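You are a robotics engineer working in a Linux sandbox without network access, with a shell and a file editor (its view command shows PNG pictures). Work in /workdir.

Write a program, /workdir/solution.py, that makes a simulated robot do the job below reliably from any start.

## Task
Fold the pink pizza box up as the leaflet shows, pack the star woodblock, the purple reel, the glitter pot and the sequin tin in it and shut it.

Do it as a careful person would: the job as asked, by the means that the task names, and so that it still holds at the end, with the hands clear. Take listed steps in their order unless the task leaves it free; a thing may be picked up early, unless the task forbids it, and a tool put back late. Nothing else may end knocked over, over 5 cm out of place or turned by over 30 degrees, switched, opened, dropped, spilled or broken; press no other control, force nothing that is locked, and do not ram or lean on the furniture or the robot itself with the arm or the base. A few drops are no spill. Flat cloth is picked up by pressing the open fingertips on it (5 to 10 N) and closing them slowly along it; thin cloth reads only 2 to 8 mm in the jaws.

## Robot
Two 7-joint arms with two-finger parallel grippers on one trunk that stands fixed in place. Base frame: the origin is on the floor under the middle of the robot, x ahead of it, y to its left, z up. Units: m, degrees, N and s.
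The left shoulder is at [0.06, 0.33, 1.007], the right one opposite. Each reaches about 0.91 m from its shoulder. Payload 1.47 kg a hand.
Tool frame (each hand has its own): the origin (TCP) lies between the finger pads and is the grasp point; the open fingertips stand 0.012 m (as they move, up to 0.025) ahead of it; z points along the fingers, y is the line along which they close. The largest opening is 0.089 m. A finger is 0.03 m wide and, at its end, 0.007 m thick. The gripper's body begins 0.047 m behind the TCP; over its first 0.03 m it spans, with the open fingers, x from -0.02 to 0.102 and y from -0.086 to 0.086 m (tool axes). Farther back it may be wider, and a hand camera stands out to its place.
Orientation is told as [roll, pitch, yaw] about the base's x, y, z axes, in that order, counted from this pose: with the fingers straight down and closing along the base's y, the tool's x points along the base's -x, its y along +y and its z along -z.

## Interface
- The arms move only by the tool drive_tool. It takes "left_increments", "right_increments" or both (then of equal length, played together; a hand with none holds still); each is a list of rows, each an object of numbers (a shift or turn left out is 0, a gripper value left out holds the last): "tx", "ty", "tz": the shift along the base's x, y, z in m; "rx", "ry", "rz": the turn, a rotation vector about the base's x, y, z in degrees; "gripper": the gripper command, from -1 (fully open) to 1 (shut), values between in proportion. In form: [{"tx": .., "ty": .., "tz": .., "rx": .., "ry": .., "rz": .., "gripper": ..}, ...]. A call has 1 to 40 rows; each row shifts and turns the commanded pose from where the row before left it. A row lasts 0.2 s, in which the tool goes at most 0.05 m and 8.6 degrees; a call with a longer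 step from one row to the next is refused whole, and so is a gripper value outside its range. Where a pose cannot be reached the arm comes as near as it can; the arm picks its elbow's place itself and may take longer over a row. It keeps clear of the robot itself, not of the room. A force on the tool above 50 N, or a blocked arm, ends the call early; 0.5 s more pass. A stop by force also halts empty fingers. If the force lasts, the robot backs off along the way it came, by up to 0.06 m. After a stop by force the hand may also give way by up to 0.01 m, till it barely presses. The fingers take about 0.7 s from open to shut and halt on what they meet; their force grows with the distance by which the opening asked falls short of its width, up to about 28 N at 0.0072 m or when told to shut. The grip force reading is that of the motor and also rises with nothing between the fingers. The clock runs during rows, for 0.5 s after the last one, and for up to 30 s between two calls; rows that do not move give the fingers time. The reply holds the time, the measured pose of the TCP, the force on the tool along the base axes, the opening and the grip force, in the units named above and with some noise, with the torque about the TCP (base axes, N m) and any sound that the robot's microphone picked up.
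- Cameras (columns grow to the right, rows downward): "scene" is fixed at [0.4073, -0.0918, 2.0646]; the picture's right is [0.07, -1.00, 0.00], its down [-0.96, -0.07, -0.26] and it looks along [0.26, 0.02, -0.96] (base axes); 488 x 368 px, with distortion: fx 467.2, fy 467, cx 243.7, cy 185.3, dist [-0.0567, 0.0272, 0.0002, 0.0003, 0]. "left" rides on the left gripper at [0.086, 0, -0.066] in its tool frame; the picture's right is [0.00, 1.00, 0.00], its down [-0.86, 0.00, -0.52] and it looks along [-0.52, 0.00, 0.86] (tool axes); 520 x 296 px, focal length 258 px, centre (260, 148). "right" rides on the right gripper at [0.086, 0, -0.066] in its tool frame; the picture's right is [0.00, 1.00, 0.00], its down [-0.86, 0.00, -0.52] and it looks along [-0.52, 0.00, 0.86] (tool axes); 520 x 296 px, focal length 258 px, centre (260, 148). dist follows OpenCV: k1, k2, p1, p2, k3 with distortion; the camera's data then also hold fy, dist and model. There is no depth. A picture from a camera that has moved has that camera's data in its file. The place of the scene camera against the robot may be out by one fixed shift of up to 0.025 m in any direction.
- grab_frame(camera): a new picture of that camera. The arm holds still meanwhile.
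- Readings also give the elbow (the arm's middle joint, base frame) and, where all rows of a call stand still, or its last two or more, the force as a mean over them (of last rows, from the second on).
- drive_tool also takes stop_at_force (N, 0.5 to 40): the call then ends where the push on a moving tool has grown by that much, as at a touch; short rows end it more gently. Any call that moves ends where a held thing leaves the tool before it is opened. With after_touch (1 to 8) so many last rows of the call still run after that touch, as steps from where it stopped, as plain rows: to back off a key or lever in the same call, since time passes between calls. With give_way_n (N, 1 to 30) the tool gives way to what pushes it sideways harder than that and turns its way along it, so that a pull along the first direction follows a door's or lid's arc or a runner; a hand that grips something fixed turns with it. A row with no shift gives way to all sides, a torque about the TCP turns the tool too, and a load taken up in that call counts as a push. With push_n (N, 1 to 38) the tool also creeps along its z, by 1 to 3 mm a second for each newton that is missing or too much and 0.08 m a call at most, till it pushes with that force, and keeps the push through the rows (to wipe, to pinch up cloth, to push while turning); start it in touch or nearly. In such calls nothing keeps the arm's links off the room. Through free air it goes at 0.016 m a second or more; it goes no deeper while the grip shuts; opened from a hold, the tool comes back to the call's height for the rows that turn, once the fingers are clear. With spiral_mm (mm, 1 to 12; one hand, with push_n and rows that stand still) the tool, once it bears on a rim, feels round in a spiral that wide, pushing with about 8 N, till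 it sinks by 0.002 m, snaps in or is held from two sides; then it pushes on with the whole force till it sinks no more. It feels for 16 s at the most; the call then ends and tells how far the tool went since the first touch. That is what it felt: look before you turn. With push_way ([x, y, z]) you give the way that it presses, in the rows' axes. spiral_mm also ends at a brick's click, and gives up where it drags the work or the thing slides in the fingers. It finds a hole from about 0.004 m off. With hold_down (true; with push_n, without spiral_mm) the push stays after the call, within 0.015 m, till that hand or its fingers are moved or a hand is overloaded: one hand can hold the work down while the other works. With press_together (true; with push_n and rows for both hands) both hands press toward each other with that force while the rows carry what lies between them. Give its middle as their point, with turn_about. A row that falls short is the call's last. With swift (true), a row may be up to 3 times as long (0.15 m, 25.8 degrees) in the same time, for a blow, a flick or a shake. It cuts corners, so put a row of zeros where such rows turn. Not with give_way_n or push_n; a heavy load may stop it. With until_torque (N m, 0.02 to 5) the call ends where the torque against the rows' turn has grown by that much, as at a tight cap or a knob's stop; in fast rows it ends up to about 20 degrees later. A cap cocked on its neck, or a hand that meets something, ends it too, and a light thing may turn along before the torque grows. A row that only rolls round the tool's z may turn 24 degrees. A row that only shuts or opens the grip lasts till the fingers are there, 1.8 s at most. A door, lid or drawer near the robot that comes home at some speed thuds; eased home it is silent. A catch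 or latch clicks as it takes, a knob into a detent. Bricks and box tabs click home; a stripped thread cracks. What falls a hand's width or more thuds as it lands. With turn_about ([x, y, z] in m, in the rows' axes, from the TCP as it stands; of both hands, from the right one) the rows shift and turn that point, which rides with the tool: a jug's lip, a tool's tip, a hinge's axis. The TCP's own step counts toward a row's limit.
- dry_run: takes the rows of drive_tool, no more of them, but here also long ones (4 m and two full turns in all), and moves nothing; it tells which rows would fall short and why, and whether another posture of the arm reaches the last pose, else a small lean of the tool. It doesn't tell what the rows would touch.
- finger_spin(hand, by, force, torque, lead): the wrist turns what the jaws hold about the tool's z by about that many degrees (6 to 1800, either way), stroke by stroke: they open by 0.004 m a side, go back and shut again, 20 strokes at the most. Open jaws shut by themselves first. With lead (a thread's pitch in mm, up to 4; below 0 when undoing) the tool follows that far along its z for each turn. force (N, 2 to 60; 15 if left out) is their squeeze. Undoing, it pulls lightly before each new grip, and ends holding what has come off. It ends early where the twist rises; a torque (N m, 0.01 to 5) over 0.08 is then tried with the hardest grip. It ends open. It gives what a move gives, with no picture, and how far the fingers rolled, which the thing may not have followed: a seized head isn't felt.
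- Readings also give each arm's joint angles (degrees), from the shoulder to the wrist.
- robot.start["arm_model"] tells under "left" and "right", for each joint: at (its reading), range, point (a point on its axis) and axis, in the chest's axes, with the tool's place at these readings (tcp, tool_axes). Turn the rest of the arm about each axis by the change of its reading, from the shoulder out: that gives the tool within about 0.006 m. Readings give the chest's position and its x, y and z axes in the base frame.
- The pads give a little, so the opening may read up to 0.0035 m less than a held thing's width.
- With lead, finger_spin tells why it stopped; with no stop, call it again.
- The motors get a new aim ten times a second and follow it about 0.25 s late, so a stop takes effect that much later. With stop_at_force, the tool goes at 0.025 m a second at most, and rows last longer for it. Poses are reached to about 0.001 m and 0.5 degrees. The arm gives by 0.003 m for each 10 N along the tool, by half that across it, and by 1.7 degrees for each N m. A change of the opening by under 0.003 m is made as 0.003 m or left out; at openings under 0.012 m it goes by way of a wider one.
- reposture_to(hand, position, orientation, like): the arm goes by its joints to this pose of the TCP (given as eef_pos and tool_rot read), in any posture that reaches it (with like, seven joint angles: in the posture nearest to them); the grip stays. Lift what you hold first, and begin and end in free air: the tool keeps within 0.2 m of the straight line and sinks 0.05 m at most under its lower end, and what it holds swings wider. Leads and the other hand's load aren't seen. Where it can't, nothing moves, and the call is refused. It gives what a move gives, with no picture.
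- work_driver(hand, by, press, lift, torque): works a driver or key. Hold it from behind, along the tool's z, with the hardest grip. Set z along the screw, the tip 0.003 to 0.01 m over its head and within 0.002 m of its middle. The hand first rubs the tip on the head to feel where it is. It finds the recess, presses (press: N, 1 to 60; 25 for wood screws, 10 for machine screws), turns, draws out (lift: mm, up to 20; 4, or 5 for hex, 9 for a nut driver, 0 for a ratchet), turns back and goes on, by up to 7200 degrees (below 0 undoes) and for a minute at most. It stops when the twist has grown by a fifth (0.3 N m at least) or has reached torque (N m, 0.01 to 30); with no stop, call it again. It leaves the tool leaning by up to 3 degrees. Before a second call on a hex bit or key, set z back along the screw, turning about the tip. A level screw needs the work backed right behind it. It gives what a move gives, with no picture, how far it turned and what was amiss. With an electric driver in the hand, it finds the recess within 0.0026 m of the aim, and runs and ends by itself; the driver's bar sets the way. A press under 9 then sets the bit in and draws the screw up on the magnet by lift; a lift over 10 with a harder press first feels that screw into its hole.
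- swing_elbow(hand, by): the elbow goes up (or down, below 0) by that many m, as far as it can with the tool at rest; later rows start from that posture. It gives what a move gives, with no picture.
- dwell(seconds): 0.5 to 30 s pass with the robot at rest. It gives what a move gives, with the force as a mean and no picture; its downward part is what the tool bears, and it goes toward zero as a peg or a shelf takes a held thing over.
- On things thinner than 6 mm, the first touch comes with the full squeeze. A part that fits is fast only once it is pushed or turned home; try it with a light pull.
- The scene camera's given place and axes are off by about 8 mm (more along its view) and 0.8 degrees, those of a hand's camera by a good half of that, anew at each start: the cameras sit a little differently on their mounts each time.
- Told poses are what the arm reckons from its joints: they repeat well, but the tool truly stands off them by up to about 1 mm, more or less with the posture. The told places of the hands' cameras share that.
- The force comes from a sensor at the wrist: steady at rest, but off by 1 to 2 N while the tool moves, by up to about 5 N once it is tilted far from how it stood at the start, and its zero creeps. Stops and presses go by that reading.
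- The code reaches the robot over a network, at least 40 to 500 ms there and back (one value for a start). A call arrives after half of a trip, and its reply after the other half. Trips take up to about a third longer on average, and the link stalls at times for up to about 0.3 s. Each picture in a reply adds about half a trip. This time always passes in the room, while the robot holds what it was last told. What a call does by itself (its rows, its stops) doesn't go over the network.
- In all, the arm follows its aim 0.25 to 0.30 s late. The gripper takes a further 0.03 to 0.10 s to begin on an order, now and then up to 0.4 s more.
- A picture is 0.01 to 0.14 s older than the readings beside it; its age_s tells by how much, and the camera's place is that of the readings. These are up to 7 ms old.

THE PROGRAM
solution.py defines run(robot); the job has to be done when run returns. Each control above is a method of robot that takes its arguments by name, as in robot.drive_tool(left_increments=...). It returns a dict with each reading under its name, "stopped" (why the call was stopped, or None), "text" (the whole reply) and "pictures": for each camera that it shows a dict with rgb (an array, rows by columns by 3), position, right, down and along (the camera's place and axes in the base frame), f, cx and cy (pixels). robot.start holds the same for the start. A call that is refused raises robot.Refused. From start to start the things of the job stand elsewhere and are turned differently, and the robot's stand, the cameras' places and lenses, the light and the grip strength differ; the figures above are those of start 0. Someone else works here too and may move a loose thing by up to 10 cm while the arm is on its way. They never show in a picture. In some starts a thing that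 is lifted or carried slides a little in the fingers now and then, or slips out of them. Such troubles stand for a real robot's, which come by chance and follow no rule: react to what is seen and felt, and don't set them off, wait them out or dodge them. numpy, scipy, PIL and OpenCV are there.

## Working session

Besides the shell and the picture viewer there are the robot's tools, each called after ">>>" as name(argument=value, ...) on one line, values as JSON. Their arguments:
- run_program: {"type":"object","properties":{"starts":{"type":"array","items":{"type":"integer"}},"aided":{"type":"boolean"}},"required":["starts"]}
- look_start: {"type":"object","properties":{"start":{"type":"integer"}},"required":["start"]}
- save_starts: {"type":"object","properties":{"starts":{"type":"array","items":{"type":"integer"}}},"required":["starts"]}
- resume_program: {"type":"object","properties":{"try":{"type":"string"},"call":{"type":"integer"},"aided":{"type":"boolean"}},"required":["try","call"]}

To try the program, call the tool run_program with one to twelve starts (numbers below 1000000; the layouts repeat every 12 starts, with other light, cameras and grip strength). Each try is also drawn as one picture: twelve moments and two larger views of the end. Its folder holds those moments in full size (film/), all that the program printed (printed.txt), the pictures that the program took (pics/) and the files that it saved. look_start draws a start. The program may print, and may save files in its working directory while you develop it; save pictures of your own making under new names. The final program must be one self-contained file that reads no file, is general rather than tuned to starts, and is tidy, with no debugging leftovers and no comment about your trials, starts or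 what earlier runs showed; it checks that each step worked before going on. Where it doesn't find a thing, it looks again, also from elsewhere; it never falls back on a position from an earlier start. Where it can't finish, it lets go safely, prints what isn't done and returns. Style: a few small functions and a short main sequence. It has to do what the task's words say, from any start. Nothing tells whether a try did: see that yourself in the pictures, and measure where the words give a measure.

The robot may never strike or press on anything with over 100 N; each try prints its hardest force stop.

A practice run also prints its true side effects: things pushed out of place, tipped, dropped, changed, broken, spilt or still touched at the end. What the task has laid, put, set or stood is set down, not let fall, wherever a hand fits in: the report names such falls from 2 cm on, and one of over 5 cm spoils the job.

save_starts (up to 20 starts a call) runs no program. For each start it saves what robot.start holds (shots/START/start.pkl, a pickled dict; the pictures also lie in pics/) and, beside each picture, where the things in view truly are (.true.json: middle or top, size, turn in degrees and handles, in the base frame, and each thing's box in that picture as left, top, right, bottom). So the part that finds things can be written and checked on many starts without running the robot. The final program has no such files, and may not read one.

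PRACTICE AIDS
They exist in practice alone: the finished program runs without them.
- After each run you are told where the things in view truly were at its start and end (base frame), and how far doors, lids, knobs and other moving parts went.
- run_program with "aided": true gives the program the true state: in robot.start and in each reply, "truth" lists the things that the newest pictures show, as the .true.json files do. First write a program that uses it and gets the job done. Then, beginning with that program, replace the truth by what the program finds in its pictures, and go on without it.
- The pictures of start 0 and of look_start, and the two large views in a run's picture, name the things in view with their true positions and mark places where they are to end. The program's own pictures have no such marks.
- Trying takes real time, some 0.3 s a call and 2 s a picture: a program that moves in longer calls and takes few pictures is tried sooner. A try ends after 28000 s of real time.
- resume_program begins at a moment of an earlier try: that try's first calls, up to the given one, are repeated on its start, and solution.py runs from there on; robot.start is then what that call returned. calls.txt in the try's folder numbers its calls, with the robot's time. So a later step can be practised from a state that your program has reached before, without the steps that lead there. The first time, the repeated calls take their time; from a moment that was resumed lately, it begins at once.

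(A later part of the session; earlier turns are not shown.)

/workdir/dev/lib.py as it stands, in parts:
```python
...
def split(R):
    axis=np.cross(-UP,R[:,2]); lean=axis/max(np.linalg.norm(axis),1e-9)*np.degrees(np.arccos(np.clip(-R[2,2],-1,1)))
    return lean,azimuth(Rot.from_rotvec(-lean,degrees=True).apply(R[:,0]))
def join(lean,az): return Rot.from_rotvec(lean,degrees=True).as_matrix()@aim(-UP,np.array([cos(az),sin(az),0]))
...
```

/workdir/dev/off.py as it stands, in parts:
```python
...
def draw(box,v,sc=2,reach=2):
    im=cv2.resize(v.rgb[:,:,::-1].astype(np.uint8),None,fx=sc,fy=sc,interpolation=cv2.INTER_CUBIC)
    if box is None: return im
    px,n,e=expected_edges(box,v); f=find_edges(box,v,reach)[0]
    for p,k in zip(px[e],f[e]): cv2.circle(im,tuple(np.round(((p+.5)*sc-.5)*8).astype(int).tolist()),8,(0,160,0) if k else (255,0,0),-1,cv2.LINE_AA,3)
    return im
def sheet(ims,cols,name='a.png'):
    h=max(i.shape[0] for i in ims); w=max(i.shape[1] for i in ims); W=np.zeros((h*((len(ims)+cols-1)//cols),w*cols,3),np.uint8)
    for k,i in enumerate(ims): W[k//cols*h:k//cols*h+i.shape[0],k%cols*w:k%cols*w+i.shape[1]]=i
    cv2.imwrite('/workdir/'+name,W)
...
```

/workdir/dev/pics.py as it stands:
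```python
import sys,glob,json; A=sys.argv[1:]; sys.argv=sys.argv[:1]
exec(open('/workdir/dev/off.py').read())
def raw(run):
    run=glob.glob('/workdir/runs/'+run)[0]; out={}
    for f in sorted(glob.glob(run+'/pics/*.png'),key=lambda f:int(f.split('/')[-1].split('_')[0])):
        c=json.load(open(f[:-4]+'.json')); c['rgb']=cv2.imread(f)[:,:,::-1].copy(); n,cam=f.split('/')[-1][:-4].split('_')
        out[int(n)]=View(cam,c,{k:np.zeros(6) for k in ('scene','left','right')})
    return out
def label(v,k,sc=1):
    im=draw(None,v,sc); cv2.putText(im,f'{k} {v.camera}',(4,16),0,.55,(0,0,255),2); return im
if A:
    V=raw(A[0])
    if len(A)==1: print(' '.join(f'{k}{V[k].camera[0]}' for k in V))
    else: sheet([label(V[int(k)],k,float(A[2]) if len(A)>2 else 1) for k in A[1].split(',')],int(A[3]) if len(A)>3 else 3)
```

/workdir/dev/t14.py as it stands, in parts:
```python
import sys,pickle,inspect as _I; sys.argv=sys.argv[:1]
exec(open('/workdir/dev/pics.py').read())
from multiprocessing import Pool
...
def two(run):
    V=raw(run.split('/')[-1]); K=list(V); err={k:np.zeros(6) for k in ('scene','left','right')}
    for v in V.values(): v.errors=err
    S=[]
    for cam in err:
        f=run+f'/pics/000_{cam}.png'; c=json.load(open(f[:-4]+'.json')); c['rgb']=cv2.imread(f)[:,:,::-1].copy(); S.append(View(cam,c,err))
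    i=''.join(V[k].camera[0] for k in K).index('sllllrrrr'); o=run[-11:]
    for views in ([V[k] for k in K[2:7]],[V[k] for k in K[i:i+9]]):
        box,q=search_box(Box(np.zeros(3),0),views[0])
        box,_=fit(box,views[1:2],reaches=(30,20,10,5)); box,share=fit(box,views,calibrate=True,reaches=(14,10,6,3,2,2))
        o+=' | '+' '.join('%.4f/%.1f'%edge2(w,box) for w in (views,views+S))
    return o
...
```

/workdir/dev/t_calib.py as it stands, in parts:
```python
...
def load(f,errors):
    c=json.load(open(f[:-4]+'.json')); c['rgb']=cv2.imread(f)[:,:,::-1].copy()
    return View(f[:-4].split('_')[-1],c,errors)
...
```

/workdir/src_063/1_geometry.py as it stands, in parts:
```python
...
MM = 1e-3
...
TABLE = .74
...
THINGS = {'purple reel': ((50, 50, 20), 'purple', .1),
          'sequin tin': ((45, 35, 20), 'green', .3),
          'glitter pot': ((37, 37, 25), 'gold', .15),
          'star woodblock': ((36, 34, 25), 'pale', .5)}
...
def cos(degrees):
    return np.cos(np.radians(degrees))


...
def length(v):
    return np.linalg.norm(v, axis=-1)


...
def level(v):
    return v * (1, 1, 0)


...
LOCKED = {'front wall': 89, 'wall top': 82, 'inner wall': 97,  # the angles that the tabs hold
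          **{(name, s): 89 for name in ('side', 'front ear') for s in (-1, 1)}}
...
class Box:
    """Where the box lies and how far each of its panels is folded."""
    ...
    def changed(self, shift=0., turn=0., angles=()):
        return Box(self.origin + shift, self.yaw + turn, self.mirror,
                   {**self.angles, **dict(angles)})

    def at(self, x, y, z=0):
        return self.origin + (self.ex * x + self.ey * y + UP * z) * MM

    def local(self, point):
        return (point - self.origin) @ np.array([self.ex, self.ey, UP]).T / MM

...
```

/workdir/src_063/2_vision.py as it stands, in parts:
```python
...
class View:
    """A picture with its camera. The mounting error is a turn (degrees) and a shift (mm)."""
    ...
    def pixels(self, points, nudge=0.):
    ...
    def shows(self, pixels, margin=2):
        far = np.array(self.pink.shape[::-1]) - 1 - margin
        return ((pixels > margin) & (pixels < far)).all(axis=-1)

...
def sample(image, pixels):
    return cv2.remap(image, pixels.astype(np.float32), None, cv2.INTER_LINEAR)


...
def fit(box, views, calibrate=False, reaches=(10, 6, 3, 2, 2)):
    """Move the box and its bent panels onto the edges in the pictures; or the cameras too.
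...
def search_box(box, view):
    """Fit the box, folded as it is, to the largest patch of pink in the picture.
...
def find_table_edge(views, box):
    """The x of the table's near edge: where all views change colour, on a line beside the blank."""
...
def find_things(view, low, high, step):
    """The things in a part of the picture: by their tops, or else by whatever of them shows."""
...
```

>>> run_program(starts=[36,37,41,43,44,47])

```text
start 36: the program ran to its end; ended at 1268 s after 645 calls; force stops 0; side effects: none; picture: runs/063_start36/film.png
truly, at the start (base frame, m): pink pizza box middle [0.672, -0.222, 0.741], turned 10.0 degrees; star woodblock middle [0.779, 0.016, 0.752], turned -37.0 degrees; pink pizza box inside top [0.672, -0.22, 0.743], turned 10.0 degrees; purple reel middle [0.697, 0.182, 0.75], turned -25.0 degrees; glitter pot middle [0.612, 0.229, 0.752], turned 99.0 degrees; sequin tin middle [0.882, -0.176, 0.75], turned -95.0 degrees; pink pizza box left side middle [0.573, -0.24, 0.741], turned to 0.0 degrees (shut 90.0, open 0.0); pink pizza box left back ear middle [0.554, -0.137, 0.741], turned to 0.0 degrees (shut 90.0, open 0.0); pink pizza box left front ear middle [0.592, -0.345, 0.741], turned to 0.0 degrees (shut 90.0, open 0.0); pink pizza box left lid wing middle [0.545, -0.033, 0.741], turned to 0.0 degrees (shut 90.0, open 0.0); pink pizza box back wall middle [0.653, -0.118, 0.741], turned to -0.0 degrees (shut 90.0, open 0.0); pink pizza box front wall middle [0.691, -0.326, 0.741], turned to -0.0 degrees (shut 90.0, open 0.0); pink pizza box wall top middle [0.695, -0.348, 0.741], turned to 0.0 degrees (shut 90.0, open 0.0); pink pizza box lid middle [0.635, -0.019, 0.741], turned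 to 0.0 degrees (shut 90.0, open 0.0); pink pizza box inner wall middle [0.699, -0.37, 0.741], turned to 0.0 degrees (shut 90.0, open 0.0); black thumb nut middle [0.64, 0.865, 0.747], turned -90.0 degrees
truly, at the end (base frame, m): pink pizza box middle [0.626, 0.073, 0.741], turned -179.0 degrees; pink pizza box inside top [0.626, 0.071, 0.743], turned -179.0 degrees
truly, parts that move: pink pizza box left side turns from 90 (shut) to 0 (open) degrees: 0 at the start, 0 to 146.3 on the way, 88.9 at the end; pink pizza box left back ear turns from 90 (shut) to 0 (open) degrees: 0 at the start, -28 to 171.8 on the way, 89.7 at the end; pink pizza box left front ear turns from 90 (shut) to 0 (open) degrees: 0 at the start, -28.1 to 163.3 on the way, 89.5 at the end; pink pizza box left lid wing turns from 90 (shut) to 0 (open) degrees: 0 at the start, -0.1 to 155 on the way, 86.8 at the end; pink pizza box back wall turns from 90 (shut) to 0 (open) degrees: -0 at the start, -0 to 90.7 on the way, 86.6 at the end; pink pizza box front wall turns from 90 (shut) to 0 (open) degrees: -0 at the start, -0 to 91 on the way, 89.3 at the end; pink pizza box wall top turns from 90 (shut) to 0 (open) degrees: 0 at the start, 0 to 97.4 on the way, 81.5 at the end; pink pizza box lid turns from 90 (shut) to 0 (open) degrees: 0 at the start, -0.8 to 93.1 on the way, 93.1 at the end
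packing the sequin tin: the sequin tin had to be set aside first
The box is folded, packed and shut.

start 37: the program ran to its end; ended at 1093 s after 554 calls; force stops 0; side effects: none; picture: runs/063_start37/film.png
truly, at the start (base frame, m): pink pizza box middle [0.639, 0.068, 0.741], turned -179.0 degrees; star woodblock middle [0.714, 0.363, 0.752], turned -156.0 degrees; pink pizza box inside top [0.639, 0.066, 0.743], turned -179.0 degrees; purple reel middle [0.757, 0.292, 0.75], turned -75.0 degrees; glitter pot middle [0.816, 0.082, 0.752], turned -32.0 degrees; sequin tin middle [0.772, -0.332, 0.75], turned -131.0 degrees; pink pizza box right back ear middle [0.541, -0.039, 0.741], turned to 0.0 degrees (shut 90.0, open 0.0); pink pizza box right lid wing middle [0.552, -0.143, 0.741], turned to 0.0 degrees (shut 90.0, open 0.0); pink pizza box right side middle [0.538, 0.066, 0.741], turned to 0.0 degrees (shut 90.0, open 0.0); pink pizza box lid middle [0.643, -0.138, 0.741], turned to 0.0 degrees (shut 90.0, open 0.0); pink pizza box back wall middle [0.641, -0.038, 0.741], turned to -0.0 degrees (shut 90.0, open 0.0); pink pizza box lid flap middle [0.645, -0.234, 0.741], turned to 0.0 degrees (shut 90.0, open 0.0); pink pizza box right front ear middle [0.536, 0.173, 0.741], turned to 0.0 degrees (shut 90.0, open 0.0); pink pizza box left lid wing middle [0.735, -0.139, 0.741], turned to 0.0 degrees (shut 90.0, open 0.0); pink pizza box left back ear middle [0.741, -0.035, 0.741], turned to 0.0 degrees (shut 90.0, open 0.0); pink pizza box inner wall middle [0.636, 0.218, 0.741], turned to 0.0 degrees (shut 90.0, open 0.0)
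truly, at the end (base frame, m): pink pizza box middle [0.576, -0.073, 0.741], turned -2.0 degrees; pink pizza box inside top [0.576, -0.071, 0.743], turned -2.0 degrees; glitter pot middle [0.542, -0.108, 0.755], turned -15.0 degrees; pink pizza box wall top middle [0.573, -0.157, 0.78], turned to 82.6 degrees (shut 90.0, open 0.0); pink pizza box front wall middle [0.573, -0.16, 0.761], turned to 89.3 degrees (shut 90.0, open 0.0); pink pizza box inner wall middle [0.573, -0.153, 0.762], turned to 96.4 degrees (shut 90.0, open 0.0); pink pizza box lid flap middle [0.573, -0.148, 0.765], turned to 85.7 degrees (shut 90.0, open 0.0)
truly, parts that move: pink pizza box right back ear turns from 90 (shut) to 0 (open) degrees: 0 at the start, -25.5 to 172 on the way, 89.4 at the end; pink pizza box right lid wing turns from 90 (shut) to 0 (open) degrees: 0 at the start, 0 to 162.8 on the way, 88.9 at the end; pink pizza box right side turns from 90 (shut) to 0 (open) degrees: 0 at the start, 0 to 144.9 on the way, 88.9 at the end; pink pizza box lid turns from 90 (shut) to 0 (open) degrees: 0 at the start, -0.8 to 93.1 on the way, 93.1 at the end; pink pizza box back wall turns from 90 (shut) to 0 (open) degrees: -0 at the start, -0 to 90.7 on the way, 86.6 at the end; pink pizza box lid flap turns from 90 (shut) to 0 (open) degrees: 0 at the start, 0 to 113.2 on the way, 85.7 at the end; pink pizza box right front ear turns from 90 (shut) to 0 (open) degrees: 0 at the start, -25.5 to 163.2 on the way, 89.5 at the end; pink pizza box left lid wing turns from 90 (shut) to 0 (open) degrees: 0 at the start, 0 to 172 on the way, 93.1 at the end
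The box is folded, packed and shut.

start 41: the program ran to its end; ended at 1209 s after 603 calls; force stops 0; side effects: none; picture: runs/063_start41/film.png
truly, at the start (base frame, m): pink pizza box middle [0.649, -0.044, 0.741], turned 169.0 degrees; star woodblock middle [0.541, 0.157, 0.752], turned 64.0 degrees; pink pizza box inside top [0.649, -0.045, 0.743], turned 169.0 degrees; purple reel middle [0.678, 0.229, 0.75], turned 84.0 degrees; glitter pot middle [0.571, 0.236, 0.752], turned 162.0 degrees; sequin tin middle [0.823, -0.414, 0.75], turned 61.0 degrees; pink pizza box right lid wing middle [0.518, -0.23, 0.741], turned to 0.0 degrees (shut 90.0, open 0.0); pink pizza box right back ear middle [0.53, -0.127, 0.741], turned to 0.0 degrees (shut 90.0, open 0.0); pink pizza box lid middle [0.608, -0.246, 0.741], turned to 0.0 degrees (shut 90.0, open 0.0); pink pizza box back wall middle [0.628, -0.147, 0.741], turned to -0.0 degrees (shut 90.0, open 0.0); pink pizza box lid flap middle [0.589, -0.34, 0.741], turned to 0.0 degrees (shut 90.0, open 0.0); pink pizza box right side middle [0.55, -0.024, 0.741], turned to 0.0 degrees (shut 90.0, open 0.0); pink pizza box right front ear middle [0.572, 0.081, 0.741], turned to 0.0 degrees (shut 90.0, open 0.0); pink pizza box left lid wing middle [0.697, -0.267, 0.741], turned to 0.0 degrees (shut 90.0, open 0.0); pink pizza box left back ear middle [0.726, -0.167, 0.741], turned to 0.0 degrees (shut 90.0, open 0.0); pink pizza box inner wall middle [0.679, 0.103, 0.741], turned to 0.0 degrees (shut 90.0, open 0.0)
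truly, at the end (base frame, m): pink pizza box middle [0.575, -0.072, 0.741], turned -3.0 degrees; pink pizza box inside top [0.575, -0.07, 0.743], turned -3.0 degrees; glitter pot middle [0.541, -0.106, 0.755], turned 168.0 degrees; pink pizza box wall top middle [0.571, -0.155, 0.78], turned to 84.2 degrees (shut 90.0, open 0.0); pink pizza box front wall middle [0.571, -0.158, 0.761], turned to 89.2 degrees (shut 90.0, open 0.0); pink pizza box inner wall middle [0.571, -0.151, 0.761], turned to 95.1 degrees (shut 90.0, open 0.0); pink pizza box lid flap middle [0.571, -0.147, 0.765], turned to 86.0 degrees (shut 90.0, open 0.0)
truly, parts that move: pink pizza box right lid wing turns from 90 (shut) to 0 (open) degrees: 0 at the start, 0 to 150.6 on the way, 86.8 at the end; pink pizza box right back ear turns from 90 (shut) to 0 (open) degrees: 0 at the start, -22.7 to 171.5 on the way, 89.2 at the end; pink pizza box lid turns from 90 (shut) to 0 (open) degrees: 0 at the start, -0.7 to 92.7 on the way, 92.7 at the end; pink pizza box back wall turns from 90 (shut) to 0 (open) degrees: -0 at the start, -0 to 90.8 on the way, 87.1 at the end; pink pizza box lid flap turns from 90 (shut) to 0 (open) degrees: 0 at the start, 0 to 114.4 on the way, 86 at the end; pink pizza box right side turns from 90 (shut) to 0 (open) degrees: 0 at the start, 0 to 143.9 on the way, 88.9 at the end; pink pizza box right front ear turns from 90 (shut) to 0 (open) degrees: 0 at the start, -22.7 to 164.4 on the way, 89.5 at the end; pink pizza box left lid wing turns from 90 (shut) to 0 (open) degrees: 0 at the start, 0 to 172 on the way, 95.9 at the end
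locking the front wall: the inner wall did not come against the front wall
The box is folded, packed and shut.

start 43: the program ran to its end; ended at 1164 s after 557 calls; force stops 0; side effects: none; picture: runs/063_start43/film.png
truly, at the start (base frame, m): pink pizza box middle [0.596, -0.262, 0.741], turned 173.0 degrees; star woodblock middle [0.82, -0.131, 0.752], turned 144.0 degrees; pink pizza box inside top [0.596, -0.264, 0.743], turned 173.0 degrees; purple reel middle [0.911, -0.153, 0.75], turned -7.0 degrees; glitter pot middle [0.736, 0.069, 0.752], turned -3.0 degrees; sequin tin middle [0.778, -0.337, 0.75], turned 136.0 degrees; pink pizza box right back ear middle [0.484, -0.354, 0.741], turned to 0.0 degrees (shut 90.0, open 0.0); pink pizza box right lid wing middle [0.481, -0.459, 0.741], turned to 0.0 degrees (shut 90.0, open 0.0); pink pizza box back wall middle [0.584, -0.367, 0.741], turned to -0.0 degrees (shut 90.0, open 0.0); pink pizza box right front ear middle [0.509, -0.144, 0.741], turned to 0.0 degrees (shut 90.0, open 0.0); pink pizza box right side middle [0.496, -0.25, 0.741], turned to 0.0 degrees (shut 90.0, open 0.0); pink pizza box lid middle [0.572, -0.467, 0.741], turned to 0.0 degrees (shut 90.0, open 0.0); pink pizza box inner wall middle [0.614, -0.113, 0.741], turned to 0.0 degrees (shut 90.0, open 0.0); pink pizza box wall top middle [0.612, -0.135, 0.741], turned to 0.0 degrees (shut 90.0, open 0.0); pink pizza box front wall middle [0.609, -0.157, 0.741], turned to -0.0 degrees (shut 90.0, open 0.0); pink pizza box lid flap middle [0.56, -0.562, 0.741], turned to 0.0 degrees (shut 90.0, open 0.0)
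truly, at the end (base frame, m): pink pizza box middle [0.533, -0.074, 0.741], turned -3.0 degrees; star woodblock middle [0.563, -0.115, 0.755], turned 87.0 degrees; pink pizza box inside top [0.533, -0.072, 0.743], turned -3.0 degrees; purple reel middle [0.565, -0.046, 0.753], turned -20.0 degrees; glitter pot middle [0.5, -0.093, 0.755], turned 16.0 degrees; sequin tin middle [0.778, -0.337, 0.75], turned 136.0 degrees; pink pizza box lid flap middle [0.545, 0.194, 0.846], turned to 56.7 degrees (shut 90.0, open 0.0); pink pizza box left lid wing middle [0.466, 0.119, 0.809], turned to 94.8 degrees (shut 90.0, open 0.0); pink pizza box wall top middle [0.529, -0.157, 0.78], turned to 81.3 degrees (shut 90.0, open 0.0); pink pizza box front wall middle [0.529, -0.16, 0.761], turned to 89.3 degrees (shut 90.0, open 0.0); pink pizza box inner wall middle [0.529, -0.153, 0.762], turned to 97.5 degrees (shut 90.0, open 0.0); pink pizza box lid middle [0.542, 0.12, 0.795], turned to -0.7 degrees (shut 90.0, open 0.0); pink pizza box left side middle [0.451, -0.07, 0.761], turned to 88.2 degrees (shut 90.0, open 0.0)
truly, parts that move: pink pizza box right back ear turns from 90 (shut) to 0 (open) degrees: 0 at the start, -27.7 to 169.9 on the way, 90 at the end; pink pizza box right lid wing turns from 90 (shut) to 0 (open) degrees: 0 at the start, 0 to 162.8 on the way, 88.5 at the end; pink pizza box back wall turns from 90 (shut) to 0 (open) degrees: -0 at the start, -0 to 82.7 on the way, 27.2 at the end; pink pizza box right front ear turns from 90 (shut) to 0 (open) degrees: 0 at the start, -27.7 to 161.3 on the way, 89.5 at the end; pink pizza box right side turns from 90 (shut) to 0 (open) degrees: 0 at the start, 0 to 145.7 on the way, 88.2 at the end; pink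 pizza box lid turns from 90 (shut) to 0 (open) degrees: 0 at the start, -0.7 to 0.9 on the way, -0.7 at the end; pink pizza box inner wall turns from 90 (shut) to 0 (open) degrees: 0 at the start, 0 to 110 on the way, 97.5 at the end; pink pizza box wall top turns from 90 (shut) to 0 (open) degrees: 0 at the start, 0 to 98.1 on the way, 81.3 at the end
turning the blank: the box is not where it was
packing the sequin tin: the box is not to be seen
packing the sequin tin: the box is not to be seen
packing the sequin tin: the box is not to be seen
packing the sequin tin: the box is not to be seen
packing the sequin tin: the box is not to be seen
packing the sequin tin: the box is not to be seen
packing the sequin tin: the box is not to be seen
packing the sequin tin: the box is not to be seen
Not done: packing the sequin tin, and what comes after it.

start 44: the program ran to its end; ended at 1233 s after 629 calls; force stops 0; side effects: none; picture: runs/063_start44/film.png
truly, at the start (base frame, m): pink pizza box middle [0.636, -0.161, 0.741], turned -163.0 degrees; star woodblock middle [0.823, -0.066, 0.752], turned -96.0 degrees; pink pizza box inside top [0.636, -0.163, 0.743], turned -163.0 degrees; purple reel middle [0.559, 0.265, 0.75], turned 34.0 degrees; glitter pot middle [0.753, 0.155, 0.752], turned -126.0 degrees; sequin tin middle [0.863, -0.393, 0.75], turned 74.0 degrees; pink pizza box right back ear middle [0.571, -0.291, 0.741], turned to 0.0 degrees (shut 90.0, open 0.0); pink pizza box right side middle [0.54, -0.191, 0.741], turned to 0.0 degrees (shut 90.0, open 0.0); pink pizza box right lid wing middle [0.61, -0.388, 0.741], turned to 0.0 degrees (shut 90.0, open 0.0); pink pizza box back wall middle [0.667, -0.262, 0.741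], turned to -0.0 degrees (shut 90.0, open 0.0); pink pizza box lid middle [0.697, -0.358, 0.741], turned to 0.0 degrees (shut 90.0, open 0.0); pink pizza box inner wall middle [0.592, -0.018, 0.741], turned to 0.0 degrees (shut 90.0, open 0.0); pink pizza box right front ear middle [0.509, -0.089, 0.741], turned to 0.0 degrees (shut 90.0, open 0.0); pink pizza box wall top middle [0.598, -0.039, 0.741], turned to 0.0 degrees (shut 90.0, open 0.0); pink pizza box left back ear middle [0.763, -0.232, 0.741], turned to 0.0 degrees (shut 90.0, open 0.0); pink pizza box front wall middle [0.605, -0.06, 0.741], turned to -0.0 degrees (shut 90.0, open 0.0)
truly, at the end (base frame, m): pink pizza box middle [0.576, -0.074, 0.741], turned -2.0 degrees; pink pizza box inside top [0.576, -0.072, 0.743], turned -2.0 degrees; glitter pot middle [0.545, -0.109, 0.755], turned -90.0 degrees; pink pizza box wall top middle [0.574, -0.157, 0.78], turned to 82.0 degrees (shut 90.0, open 0.0); pink pizza box front wall middle [0.574, -0.16, 0.761], turned to 89.3 degrees (shut 90.0, open 0.0); pink pizza box lid flap middle [0.574, -0.15, 0.766], turned to 88.8 degrees (shut 90.0, open 0.0)
truly, parts that move: pink pizza box right back ear turns from 90 (shut) to 0 (open) degrees: 0 at the start, -23.7 to 169.7 on the way, 89.4 at the end; pink pizza box right side turns from 90 (shut) to 0 (open) degrees: 0 at the start, 0 to 144.3 on the way, 88.7 at the end; pink pizza box right lid wing turns from 90 (shut) to 0 (open) degrees: 0 at the start, 0 to 153.9 on the way, 86.7 at the end; pink pizza box back wall turns from 90 (shut) to 0 (open) degrees: -0 at the start, -0 to 90.7 on the way, 89 at the end; pink pizza box lid turns from 90 (shut) to 0 (open) degrees: 0 at the start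, -0.8 to 90.7 on the way, 90.7 at the end; pink pizza box inner wall turns from 90 (shut) to 0 (open) degrees: 0 at the start, 0 to 109.8 on the way, 97.1 at the end; pink pizza box right front ear turns from 90 (shut) to 0 (open) degrees: 0 at the start, -23.8 to 161.6 on the way, 89.5 at the end; pink pizza box wall top turns from 90 (shut) to 0 (open) degrees: 0 at the start, 0 to 97.3 on the way, 82 at the end
packing the glitter pot: it slipped out of the fingers
The box is folded, packed and shut.

start 47: the program ran to its end; ended at 1215 s after 606 calls; force stops 0; side effects: none; picture: runs/063_start47/film.png
truly, at the start (base frame, m): pink pizza box middle [0.635, 0.076, 0.741], turned 174.0 degrees; star woodblock middle [0.701, 0.296, 0.752], turned -140.0 degrees; pink pizza box inside top [0.635, 0.074, 0.743], turned 174.0 degrees; purple reel middle [0.845, 0.277, 0.75], turned -155.0 degrees; glitter pot middle [0.784, -0.117, 0.752], turned 37.0 degrees; sequin tin middle [0.778, -0.232, 0.75], turned -20.0 degrees; pink pizza box right front ear middle [0.547, 0.193, 0.741], turned to 0.0 degrees (shut 90.0, open 0.0); pink pizza box right side middle [0.535, 0.087, 0.741], turned to 0.0 degrees (shut 90.0, open 0.0); pink pizza box wall top middle [0.649, 0.203, 0.741], turned to 0.0 degrees (shut 90.0, open 0.0); pink pizza box front wall middle [0.647, 0.181, 0.741], turned to -0.0 degrees (shut 90.0, open 0.0); pink pizza box inner wall middle [0.652, 0.225, 0.741], turned to 0.0 degrees (shut 90.0, open 0.0); pink pizza box right back ear middle [0.524, -0.018, 0.741], turned to 0.0 degrees (shut 90.0, open 0.0); pink pizza box left front ear middle [0.747, 0.171, 0.741], turned to 0.0 degrees (shut 90.0, open 0.0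); pink pizza box back wall middle [0.624, -0.029, 0.741], turned to -0.0 degrees (shut 90.0, open 0.0); pink pizza box left side middle [0.735, 0.065, 0.741], turned to 0.0 degrees (shut 90.0, open 0.0); pink pizza box right lid wing middle [0.522, -0.122, 0.741], turned to 0.0 degrees (shut 90.0, open 0.0)
truly, at the end (base frame, m): pink pizza box middle [0.576, -0.073, 0.741], turned -2.0 degrees; pink pizza box inside top [0.576, -0.071, 0.743], turned -2.0 degrees; purple reel middle [0.607, -0.047, 0.753], turned -156.0 degrees; pink pizza box wall top middle [0.572, -0.157, 0.78], turned to 82.4 degrees (shut 90.0, open 0.0); pink pizza box front wall middle [0.572, -0.16, 0.761], turned to 89.3 degrees (shut 90.0, open 0.0); pink pizza box lid flap middle [0.573, -0.148, 0.765], turned to 85.4 degrees (shut 90.0, open 0.0)
truly, parts that move: pink pizza box right front ear turns from 90 (shut) to 0 (open) degrees: 0 at the start, -27.5 to 165 on the way, 89.5 at the end; pink pizza box right side turns from 90 (shut) to 0 (open) degrees: 0 at the start, 0 to 145.7 on the way, 88.9 at the end; pink pizza box wall top turns from 90 (shut) to 0 (open) degrees: 0 at the start, 0 to 92.8 on the way, 82.4 at the end; pink pizza box front wall turns from 90 (shut) to 0 (open) degrees: -0 at the start, -0 to 90.9 on the way, 89.3 at the end; pink pizza box inner wall turns from 90 (shut) to 0 (open) degrees: 0 at the start, 0 to 103.4 on the way, 97 at the end; pink pizza box right back ear turns from 90 (shut) to 0 (open) degrees: 0 at the start, -27.5 to 171.5 on the way, 89.8 at the end; pink pizza box left front ear turns from 90 (shut) to 0 (open) degrees: 0 at the start, -28 to 163.1 on the way, 89.5 at the end; pink pizza box back wall turns from 90 (shut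) to 0 (open) degrees: -0 at the start, -0 to 90.7 on the way, 86.7 at the end
making room: the purple reel is not between the fingers
locking the front wall: the inner wall did not come against the front wall
The box is folded, packed and shut.
```

```bash
cd /workdir; md5sum solution.py; python3 dev/pics.py '063_start43'
```

```text
a098897e81b4bb491cb337b5f393136f  solution.py
0r 4s 5s 8r 13r 18r 23r 27s 33l 37l 50s 65s 76s 77s 80l 85l 90l 95l 101r 105r 110r 115r 118s 122r 127r 138s 143r 147r 158s 169r 188r 196s 200l 203s 207l 218s 227l 246l 262s 272s 282r 295r 308r 319r 342r 358s 368l 378l 388l 400l 414l 427l 440l 447r 477s 481l 483s 486r 491r 494r 508r 511s 515r 520r 523r 536r 539s 540s 541s 545r 550l 554l 568r 572r 577r 579s 580s 581s 582s 583s 584s 585s 586s 587s 588s 589s 590s 591s 592s 593s 594s 595s 596s 597s 598s 599s 600s 601s 602s
```

```bash
cd /workdir; python3 dev/pics.py '063_start43' 196,200,203,539,540,541,554,568,572,577,579,602 1 3
```

```text
(no output)
```

View /workdir/a.png

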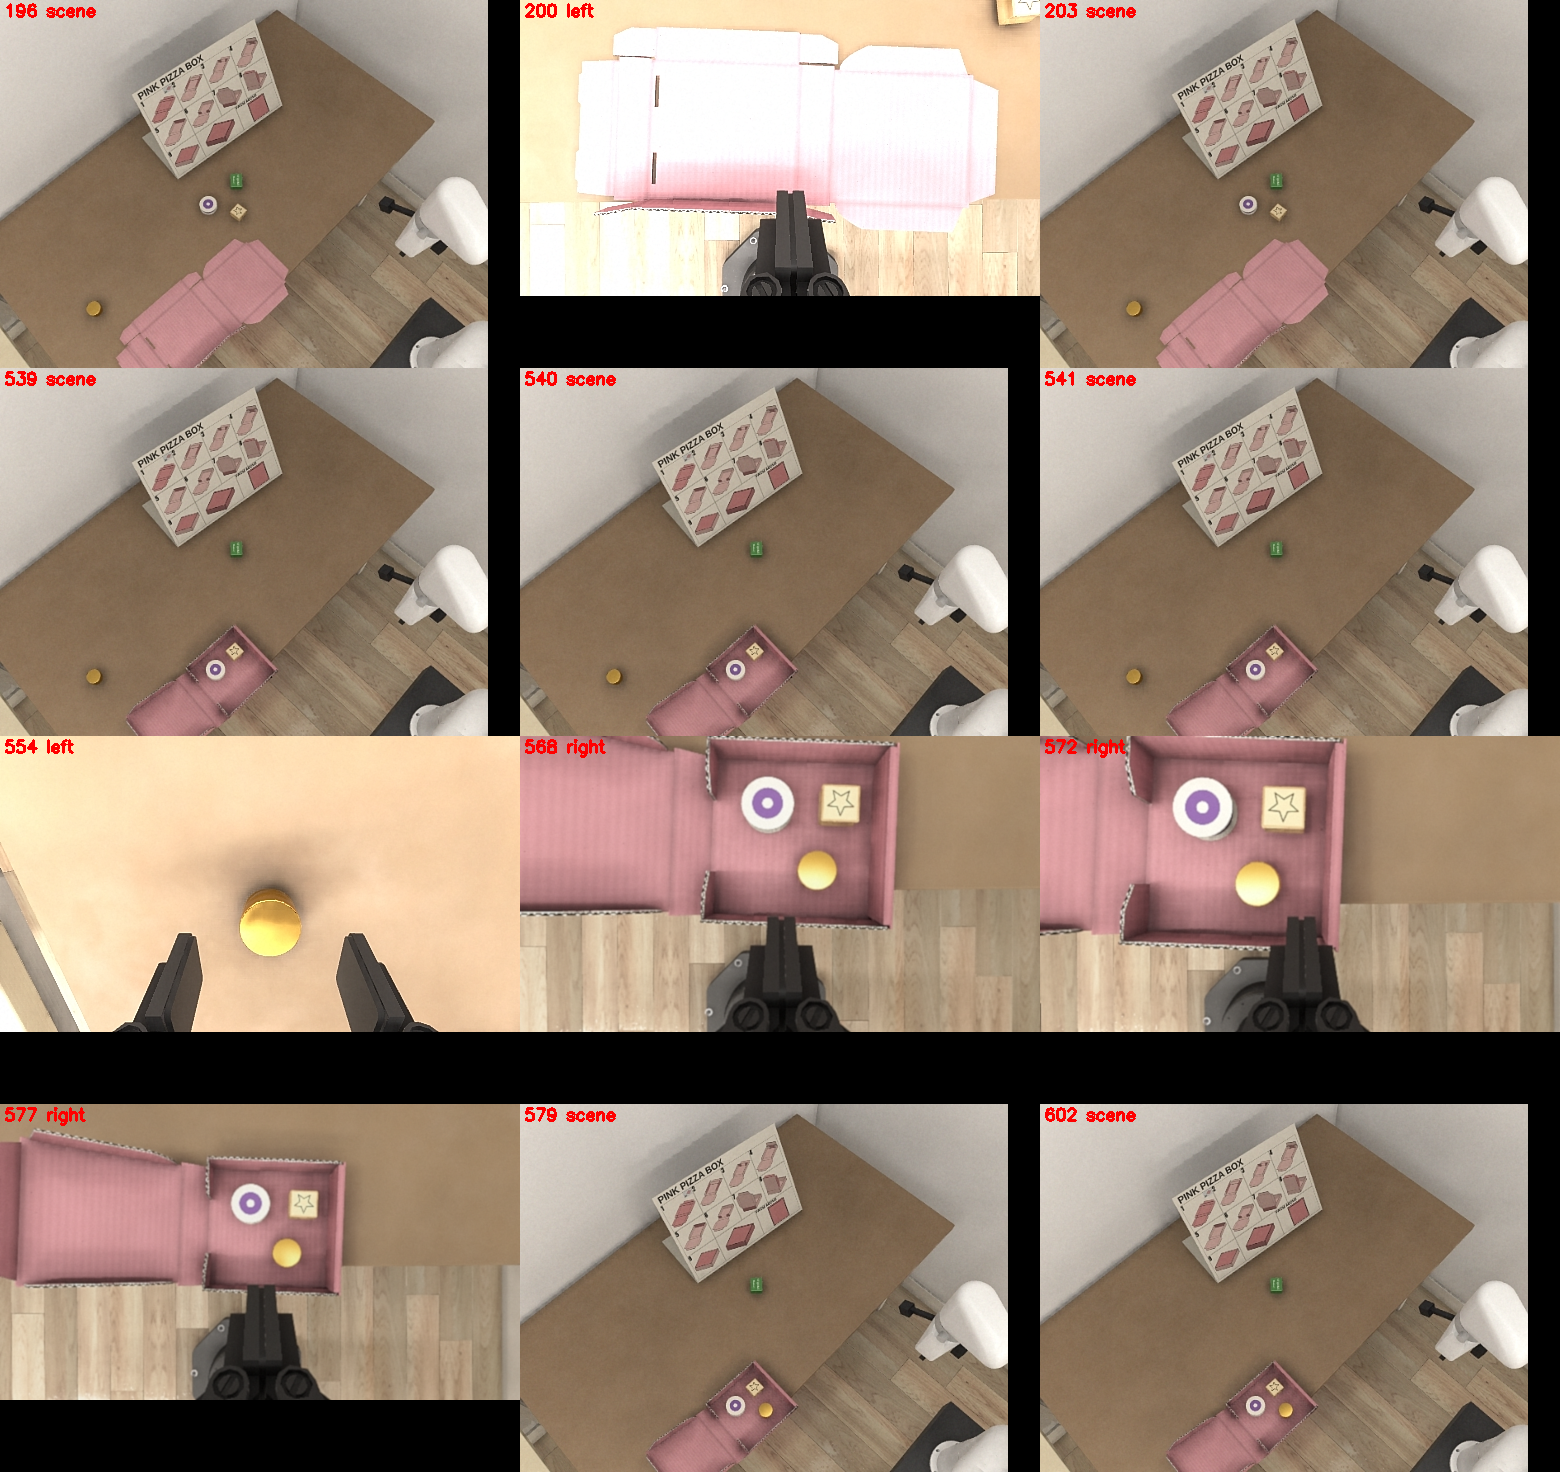

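```bash
cd /workdir; cat > dev/cal.py <<'E'
import sys,pickle,os; B=sys.argv[1:]; sys.argv=sys.argv[:1]
exec(open('/workdir/dev/pics.py').read())
FOLDED={**LOCKED,'back wall':28,'flap':57,**{(n,s):89 for n in('back ear','wing') for s in(-1,1)}}
def cal(run):
    V=raw(run); K=list(V); err={k:np.zeros(6) for k in ('scene','left','right')}
    for v in V.values(): v.errors=err
    i=''.join(V[k].camera[0] for k in K).index('sllllrrrr')
    for views in ([V[k] for k in K[2:7]],[V[k] for k in K[i:i+9]]):
        box,q=search_box(Box(np.zeros(3),0),views[0]); box,_=fit(box,views[1:2],reaches=(30,20,10,5))
        box,share=fit(box,views,calibrate=True,reaches=(14,10,6,3,2,2))
    m=-np.sign(cos(box.yaw))
    return V,Box(box.origin,box.yaw,m),find_table_edge(views,box),views
E
cat > dev/t16.py <<'E'
exec(open('/workdir/dev/cal.py').read())
V,b,edge,views=cal('063_start43'); print(edge,b.origin/MM,b.yaw,V[5].errors, [round(fit(b,[v],reaches=(2,))[1],2) for v in views])
box=Box(np.array([.533,-.074,0]),-2.5,1).changed(angles=FOLDED)
box,q=fit(box,[V[577]],reaches=(8,4,2,2)); print(box.origin/MM,box.yaw,q)
ims=[]
for k in (483,511,539,541,579,602):
    s,q=search_box(box,V[k]); f,q2=fit(box,[V[k]]); print(k,'search',s.origin[:2]/MM,round(s.yaw,1),round(q,2),'fit',f.origin[:2]/MM,round(f.yaw,1),round(q2,2))
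for k in (568,572,577): print(k,[(n,box.local(t.middle)[:2],t.fallen) for n,t in find_things(V[k],box.origin-.2,box.origin+.2,.001).items()])
sheet([draw(s,V[602],2)[400:,150:700],draw(f,V[602],2)[400:,150:700]],2)
E
python3 dev/t16.py; cat > dev/t17.py <<'E'
import sys,pickle; sys.argv=sys.argv[:1]
exec(open('/workdir/dev/pics.py').read())
o=[]
for n in range(100,160):
    s=pickle.load(open(f'/workdir/shots/{n}/start.pkl','rb')); err={k:np.zeros(6) for k in ('scene','left','right')}
    T=json.load(open(f'/workdir/shots/{n}/pics/000_scene.true.json')); T=T if isinstance(T,list) else T['things']; t={t['name']:t for t in T}['pink pizza box']
    box=Box(np.array(t['centre']),t['yaw'])
    for k in err:
        v=View(k,s['pictures'][k],err); px=v.pixels(np.array([box.at(x,y) for x in range(-70,71,20) for y in range(-70,270,20)])); px=px[v.shows(px)]
        if len(px)>20: c=np.percentile(sample(v.rgb,px[None])[0],70,axis=0); o.append((c[1],n,k,c))
o.sort(key=lambda a:a[0])
for r in o[:6]+o[-14:]: print(r[1:])
print(len(o))
E
python3 dev/t17.py
```

```text
0.47874295093289104 [560.5  65.9 740. ] 176.0627234761032 {'scene': array([-0. ,  0.2, -0.3,  6.4,  2.7,  6.9]), 'left': array([ 0.1, -0.2, -0. , -5.4, -2.6, -3.1]), 'right': array([ 0. , -0. ,  0.4, -0.1,  0.9,  1. ])} [np.float64(0.9), np.float64(0.68), np.float64(0.37), np.float64(0.07), np.float64(0.63), np.float64(0.93), np.float64(0.99), np.float64(0.87), np.float64(0.8)]
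[532.2 -72.8 740. ] -2.489355521718416 0.7307692307692307
483 search [533.  -74.8] -3.2 0.67 fit [533.  -74.9] -3.2 0.67
511 search [533.8 -74.5] -2.9 0.69 fit [533.8 -74.7] -3.0 0.7
539 search [535.8 -56.5] -1.6 0.47 fit [534.6 -74.5] -2.9 0.7
541 search [535.6 -56. ] -1.7 0.52 fit [534.5 -74.2] -2.9 0.69
579 search [537. -34.] -2.4 0.44 fit [534.9 -74.6] -2.8 0.71
602 search [537.  -33.8] -2.6 0.44 fit [534.5 -74.7] -3.0 0.7
568 [('star woodblock', array([ 33.8, -44.5]), np.False_), ('purple reel', array([29. , 29.5]), np.False_), ('glitter pot', array([-32.9, -21.3]), np.False_)]
572 [('purple reel', array([29.3, 29.3]), np.False_), ('star woodblock', array([ 31.8, -41.3]), np.False_), ('glitter pot', array([-33., -20.]), np.False_)]
577 [('star woodblock', array([ 32.8, -40.9]), np.False_), ('glitter pot', array([-32.7, -20.9]), np.False_), ('purple reel', array([30.2, 29.1]), np.False_)]
(154, 'right', array([164.5, 119.8, 119.1], dtype=float32))
(146, 'scene', array([165.8, 122.2, 133.6], dtype=float32))
(125, 'scene', array([175.8, 127.1, 132.3], dtype=float32))
(118, 'scene', array([176.2, 127.9, 131.6], dtype=float32))
(158, 'scene', array([182.5, 129.1, 135.4], dtype=float32))
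(101, 'scene', array([176.3, 130.2, 139.4], dtype=float32))
(137, 'right', array([255. , 195.8, 199. ], dtype=float32))
(119, 'left', array([247. , 195.9, 214.9], dtype=float32))
(152, 'right', array([254.7, 196. , 189.8], dtype=float32))
(134, 'left', array([254.7, 196.8, 190. ], dtype=float32))
(153, 'left', array([254.8, 197.6, 204.7], dtype=float32))
(156, 'scene', array([254.8, 201.2, 212.7], dtype=float32))
(129, 'left', array([254.2, 202.4, 215. ], dtype=float32))
(143, 'left', array([254.8, 203. , 213.3], dtype=float32))
(152, 'left', array([255. , 204.9, 195. ], dtype=float32))
(110, 'right', array([255. , 205.4, 210.2], dtype=float32))
(101, 'left', array([255. , 205.4, 219.4], dtype=float32))
(143, 'scene', array([254.7, 207.5, 214.2], dtype=float32))
(128, 'right', array([254.9, 209.6, 215.9], dtype=float32))
(105, 'left', array([255. , 254. , 249.8], dtype=float32))
169
```

View /workdir/a.png

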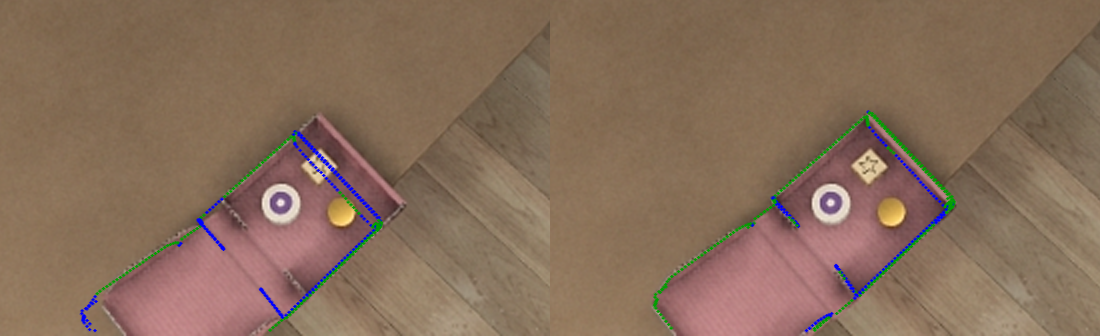

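```bash
cd /workdir; cat > dev/t18.py <<'E'
exec(open('/workdir/dev/cal.py').read())
def variant(v,gain,mode):
    p=dict(v.picture); p['rgb']=np.clip(v.rgb*gain,0,255).round(); w=View(v.camera,p,v.errors)
    mix={0:[1,-2,1],1:[0,-2,2]}[mode]; w.pink=cv2.GaussianBlur(w.rgb@np.float32(mix),(0,0),.7)
    return w,np.mean((w.rgb[...,0]>=254)&(w.rgb[...,1]>215))
V,b,edge,views=cal('063_start43')
for v in views[1:5]:
    print('real',[ (lambda w,g:(round(g,2),round(fit(b,[w],reaches=(8,4,2,2))[1],2),(fit(b,[w],reaches=(8,4,2,2))[0].origin-b.origin)[:2]/MM))(*variant(v,1,m)) for m in (0,1)])
for run in ('063_start37','063_start44'):
  V,b,edge,views=cal(run)
  for v in views[1],views[5]:
    o=''
    for gain in (1,1.15,1.3,1.45,1.6,1.8):
        o+=f' | {gain} g{variant(v,gain,0)[1]:.2f}'
        for m in (0,1):
            f,q=fit(b,[variant(v,gain,m)[0]],reaches=(8,4,2,2)); o+=f' {q:.2f}/{length(f.origin-b.origin)/MM:.1f}'
    print(o)
E
python3 dev/t18.py; cat dev/t8.py
```

```text
real [(np.float64(0.8), np.float64(0.67), array([-0.1,  0.2])), (np.float64(0.8), np.float64(0.77), array([ 0.3, -0.4]))]
real [(np.float64(0.74), np.float64(0.43), array([ 0.4, -2.2])), (np.float64(0.74), np.float64(0.65), array([ 1.3, -2.5]))]
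real [(np.float64(0.75), np.float64(0.32), array([ 4.4, -1.4])), (np.float64(0.75), np.float64(0.69), array([ 3.8, -0.4]))]
real [(np.float64(0.46), np.float64(0.62), array([ 0.5, -0.9])), (np.float64(0.46), np.float64(0.83), array([ 0.4, -1. ]))]
 | 1 g0.00 0.85/0.6 0.74/0.6 | 1.15 g0.00 0.85/0.6 0.73/0.6 | 1.3 g0.00 0.84/0.8 0.73/0.6 | 1.45 g0.10 0.77/1.4 0.73/0.6 | 1.6 g0.58 0.73/2.3 0.74/0.6 | 1.8 g0.80 0.58/3.3 0.72/0.7
 | 1 g0.00 0.97/0.1 0.93/0.1 | 1.15 g0.00 0.97/0.1 0.93/0.1 | 1.3 g0.02 0.91/0.3 0.92/0.1 | 1.45 g0.36 0.83/1.9 0.92/0.1 | 1.6 g0.48 0.72/2.3 0.82/0.3 | 1.8 g0.81 0.64/2.5 0.76/0.3
 | 1 g0.38 0.66/0.5 0.68/0.8 | 1.15 g0.85 0.50/4.1 0.62/1.0 | 1.3 g0.93 0.54/2.2 0.60/1.0 | 1.45 g0.94 0.56/1.0 0.66/1.0 | 1.6 g0.94 0.36/1.0 0.50/0.9 | 1.8 g0.94 0.19/2.3 0.26/1.1
 | 1 g0.00 0.99/0.9 0.94/1.0 | 1.15 g0.13 0.88/1.2 0.93/1.0 | 1.3 g0.50 0.77/2.1 0.79/1.1 | 1.45 g0.63 0.55/2.7 0.64/1.6 | 1.6 g0.91 0.47/3.1 0.59/1.6 | 1.8 g0.93 0.46/2.8 0.55/1.6
import sys; runs=sys.argv[1:]; sys.argv=sys.argv[:1]
exec(open('/workdir/dev/pics.py').read())
_p=patches
for run in runs:
    V=raw(run); edge=.531 if run.endswith(('start12','start0')) else .48; o=[]
    for k,v in V.items():
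        if v.camera=='scene':
            s=find_things(v,(edge,-.8),(edge+.55,.8),.002)
            if len(s)<4 or any(t.fallen for t in s.values()): o.append(f"{k}s:"+''.join(t.name.split()[1][0].upper() if t.fallen else t.name.split()[1][0] for t in s.values()))
        elif v.given[2,2]<-.99 and .2<v.eye[2]-TABLE<.26:
            s=find_things(v,v.eye-.16,v.eye+.16,.001)
            for t in s.values():
                if length(level(t.middle-v.eye))<.05: o.append(f"{k}:{t.name.split()[1]}{'!FALLEN' if t.fallen else ''}")
    print(run,*o)
```

```bash
cd /workdir; cat > dev/t19.py <<'E'
exec(open('/workdir/dev/cal.py').read())
from multiprocessing import Pool
from collections import Counter
def gained(v,G):
    g=G/np.median(v.rgb[20:170,150:370,1]); p=dict(v.picture); p['rgb']=np.clip(v.rgb*g,0,255).round(); return View(v.camera,p,v.errors)
def one(run):
    V=raw(run.split('/')[-1]); out=[]
    for k,v in V.items():
        if v.camera!='scene' and v.given[2,2]<-.99 and .2<v.eye[2]-TABLE<.26:
            for t in find_things(v,v.eye-.16,v.eye+.16,.001).values():
                if length(level(t.middle-v.eye))<.04:
                    for G in (0,70,170,190,205,220,235):
                        if not G: out.append((t.name,0,int(np.median(v.rgb[20:170,150:370,1])))); continue
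                        s=find_things(gained(v,G),v.eye-.16,v.eye+.16,.001).get(t.name)
                        out.append((t.name,G,'miss' if s is None else 'fallen' if s.fallen!=t.fallen else 'off' if length(s.middle-t.middle)>.004 else 'ok'))
    return out
with Pool(4) as p: R=sum(p.map(one,sorted(glob.glob('/workdir/runs/06[13]*'))),[])
print(sorted(r[2] for r in R if r[1]==0))
for n in THINGS: print(n,*[f'{G}:{dict(Counter(r[2] for r in R if r[:2]==(n,G)))}' for G in (70,170,190,205,220,235)])
E
OMP_NUM_THREADS=1 python3 dev/t19.py
```

```text
[116, 116, 117, 118, 118, 120, 121, 122, 123, 126, 126, 127, 128, 129, 129, 129, 129, 129, 130, 130, 130, 130, 131, 131, 131, 131, 132, 132, 134, 135, 136, 138, 138, 139, 139, 141, 144, 144, 145, 146, 146, 147, 147, 147, 149, 149, 150, 152, 152, 156, 156, 158, 158, 159, 159, 159, 159, 159, 162, 163, 163, 164, 164, 165, 165, 166, 168, 170, 172, 182, 182, 214, 230]
purple reel 70:{'ok': 18} 170:{'ok': 18} 190:{'ok': 18} 205:{'ok': 18} 220:{'ok': 18} 235:{'ok': 8, 'fallen': 5, 'miss': 5}
sequin tin 70:{'ok': 14} 170:{'ok': 14} 190:{'ok': 14} 205:{'ok': 14} 220:{'ok': 14} 235:{'ok': 14}
glitter pot 70:{'ok': 24} 170:{'ok': 24} 190:{'ok': 23, 'miss': 1} 205:{'ok': 23, 'miss': 1} 220:{'ok': 23, 'miss': 1} 235:{'ok': 21, 'miss': 1, 'fallen': 2}
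star woodblock 70:{'ok': 17} 170:{'ok': 17} 190:{'ok': 17} 205:{'ok': 17} 220:{'ok': 17} 235:{'ok': 17}
```

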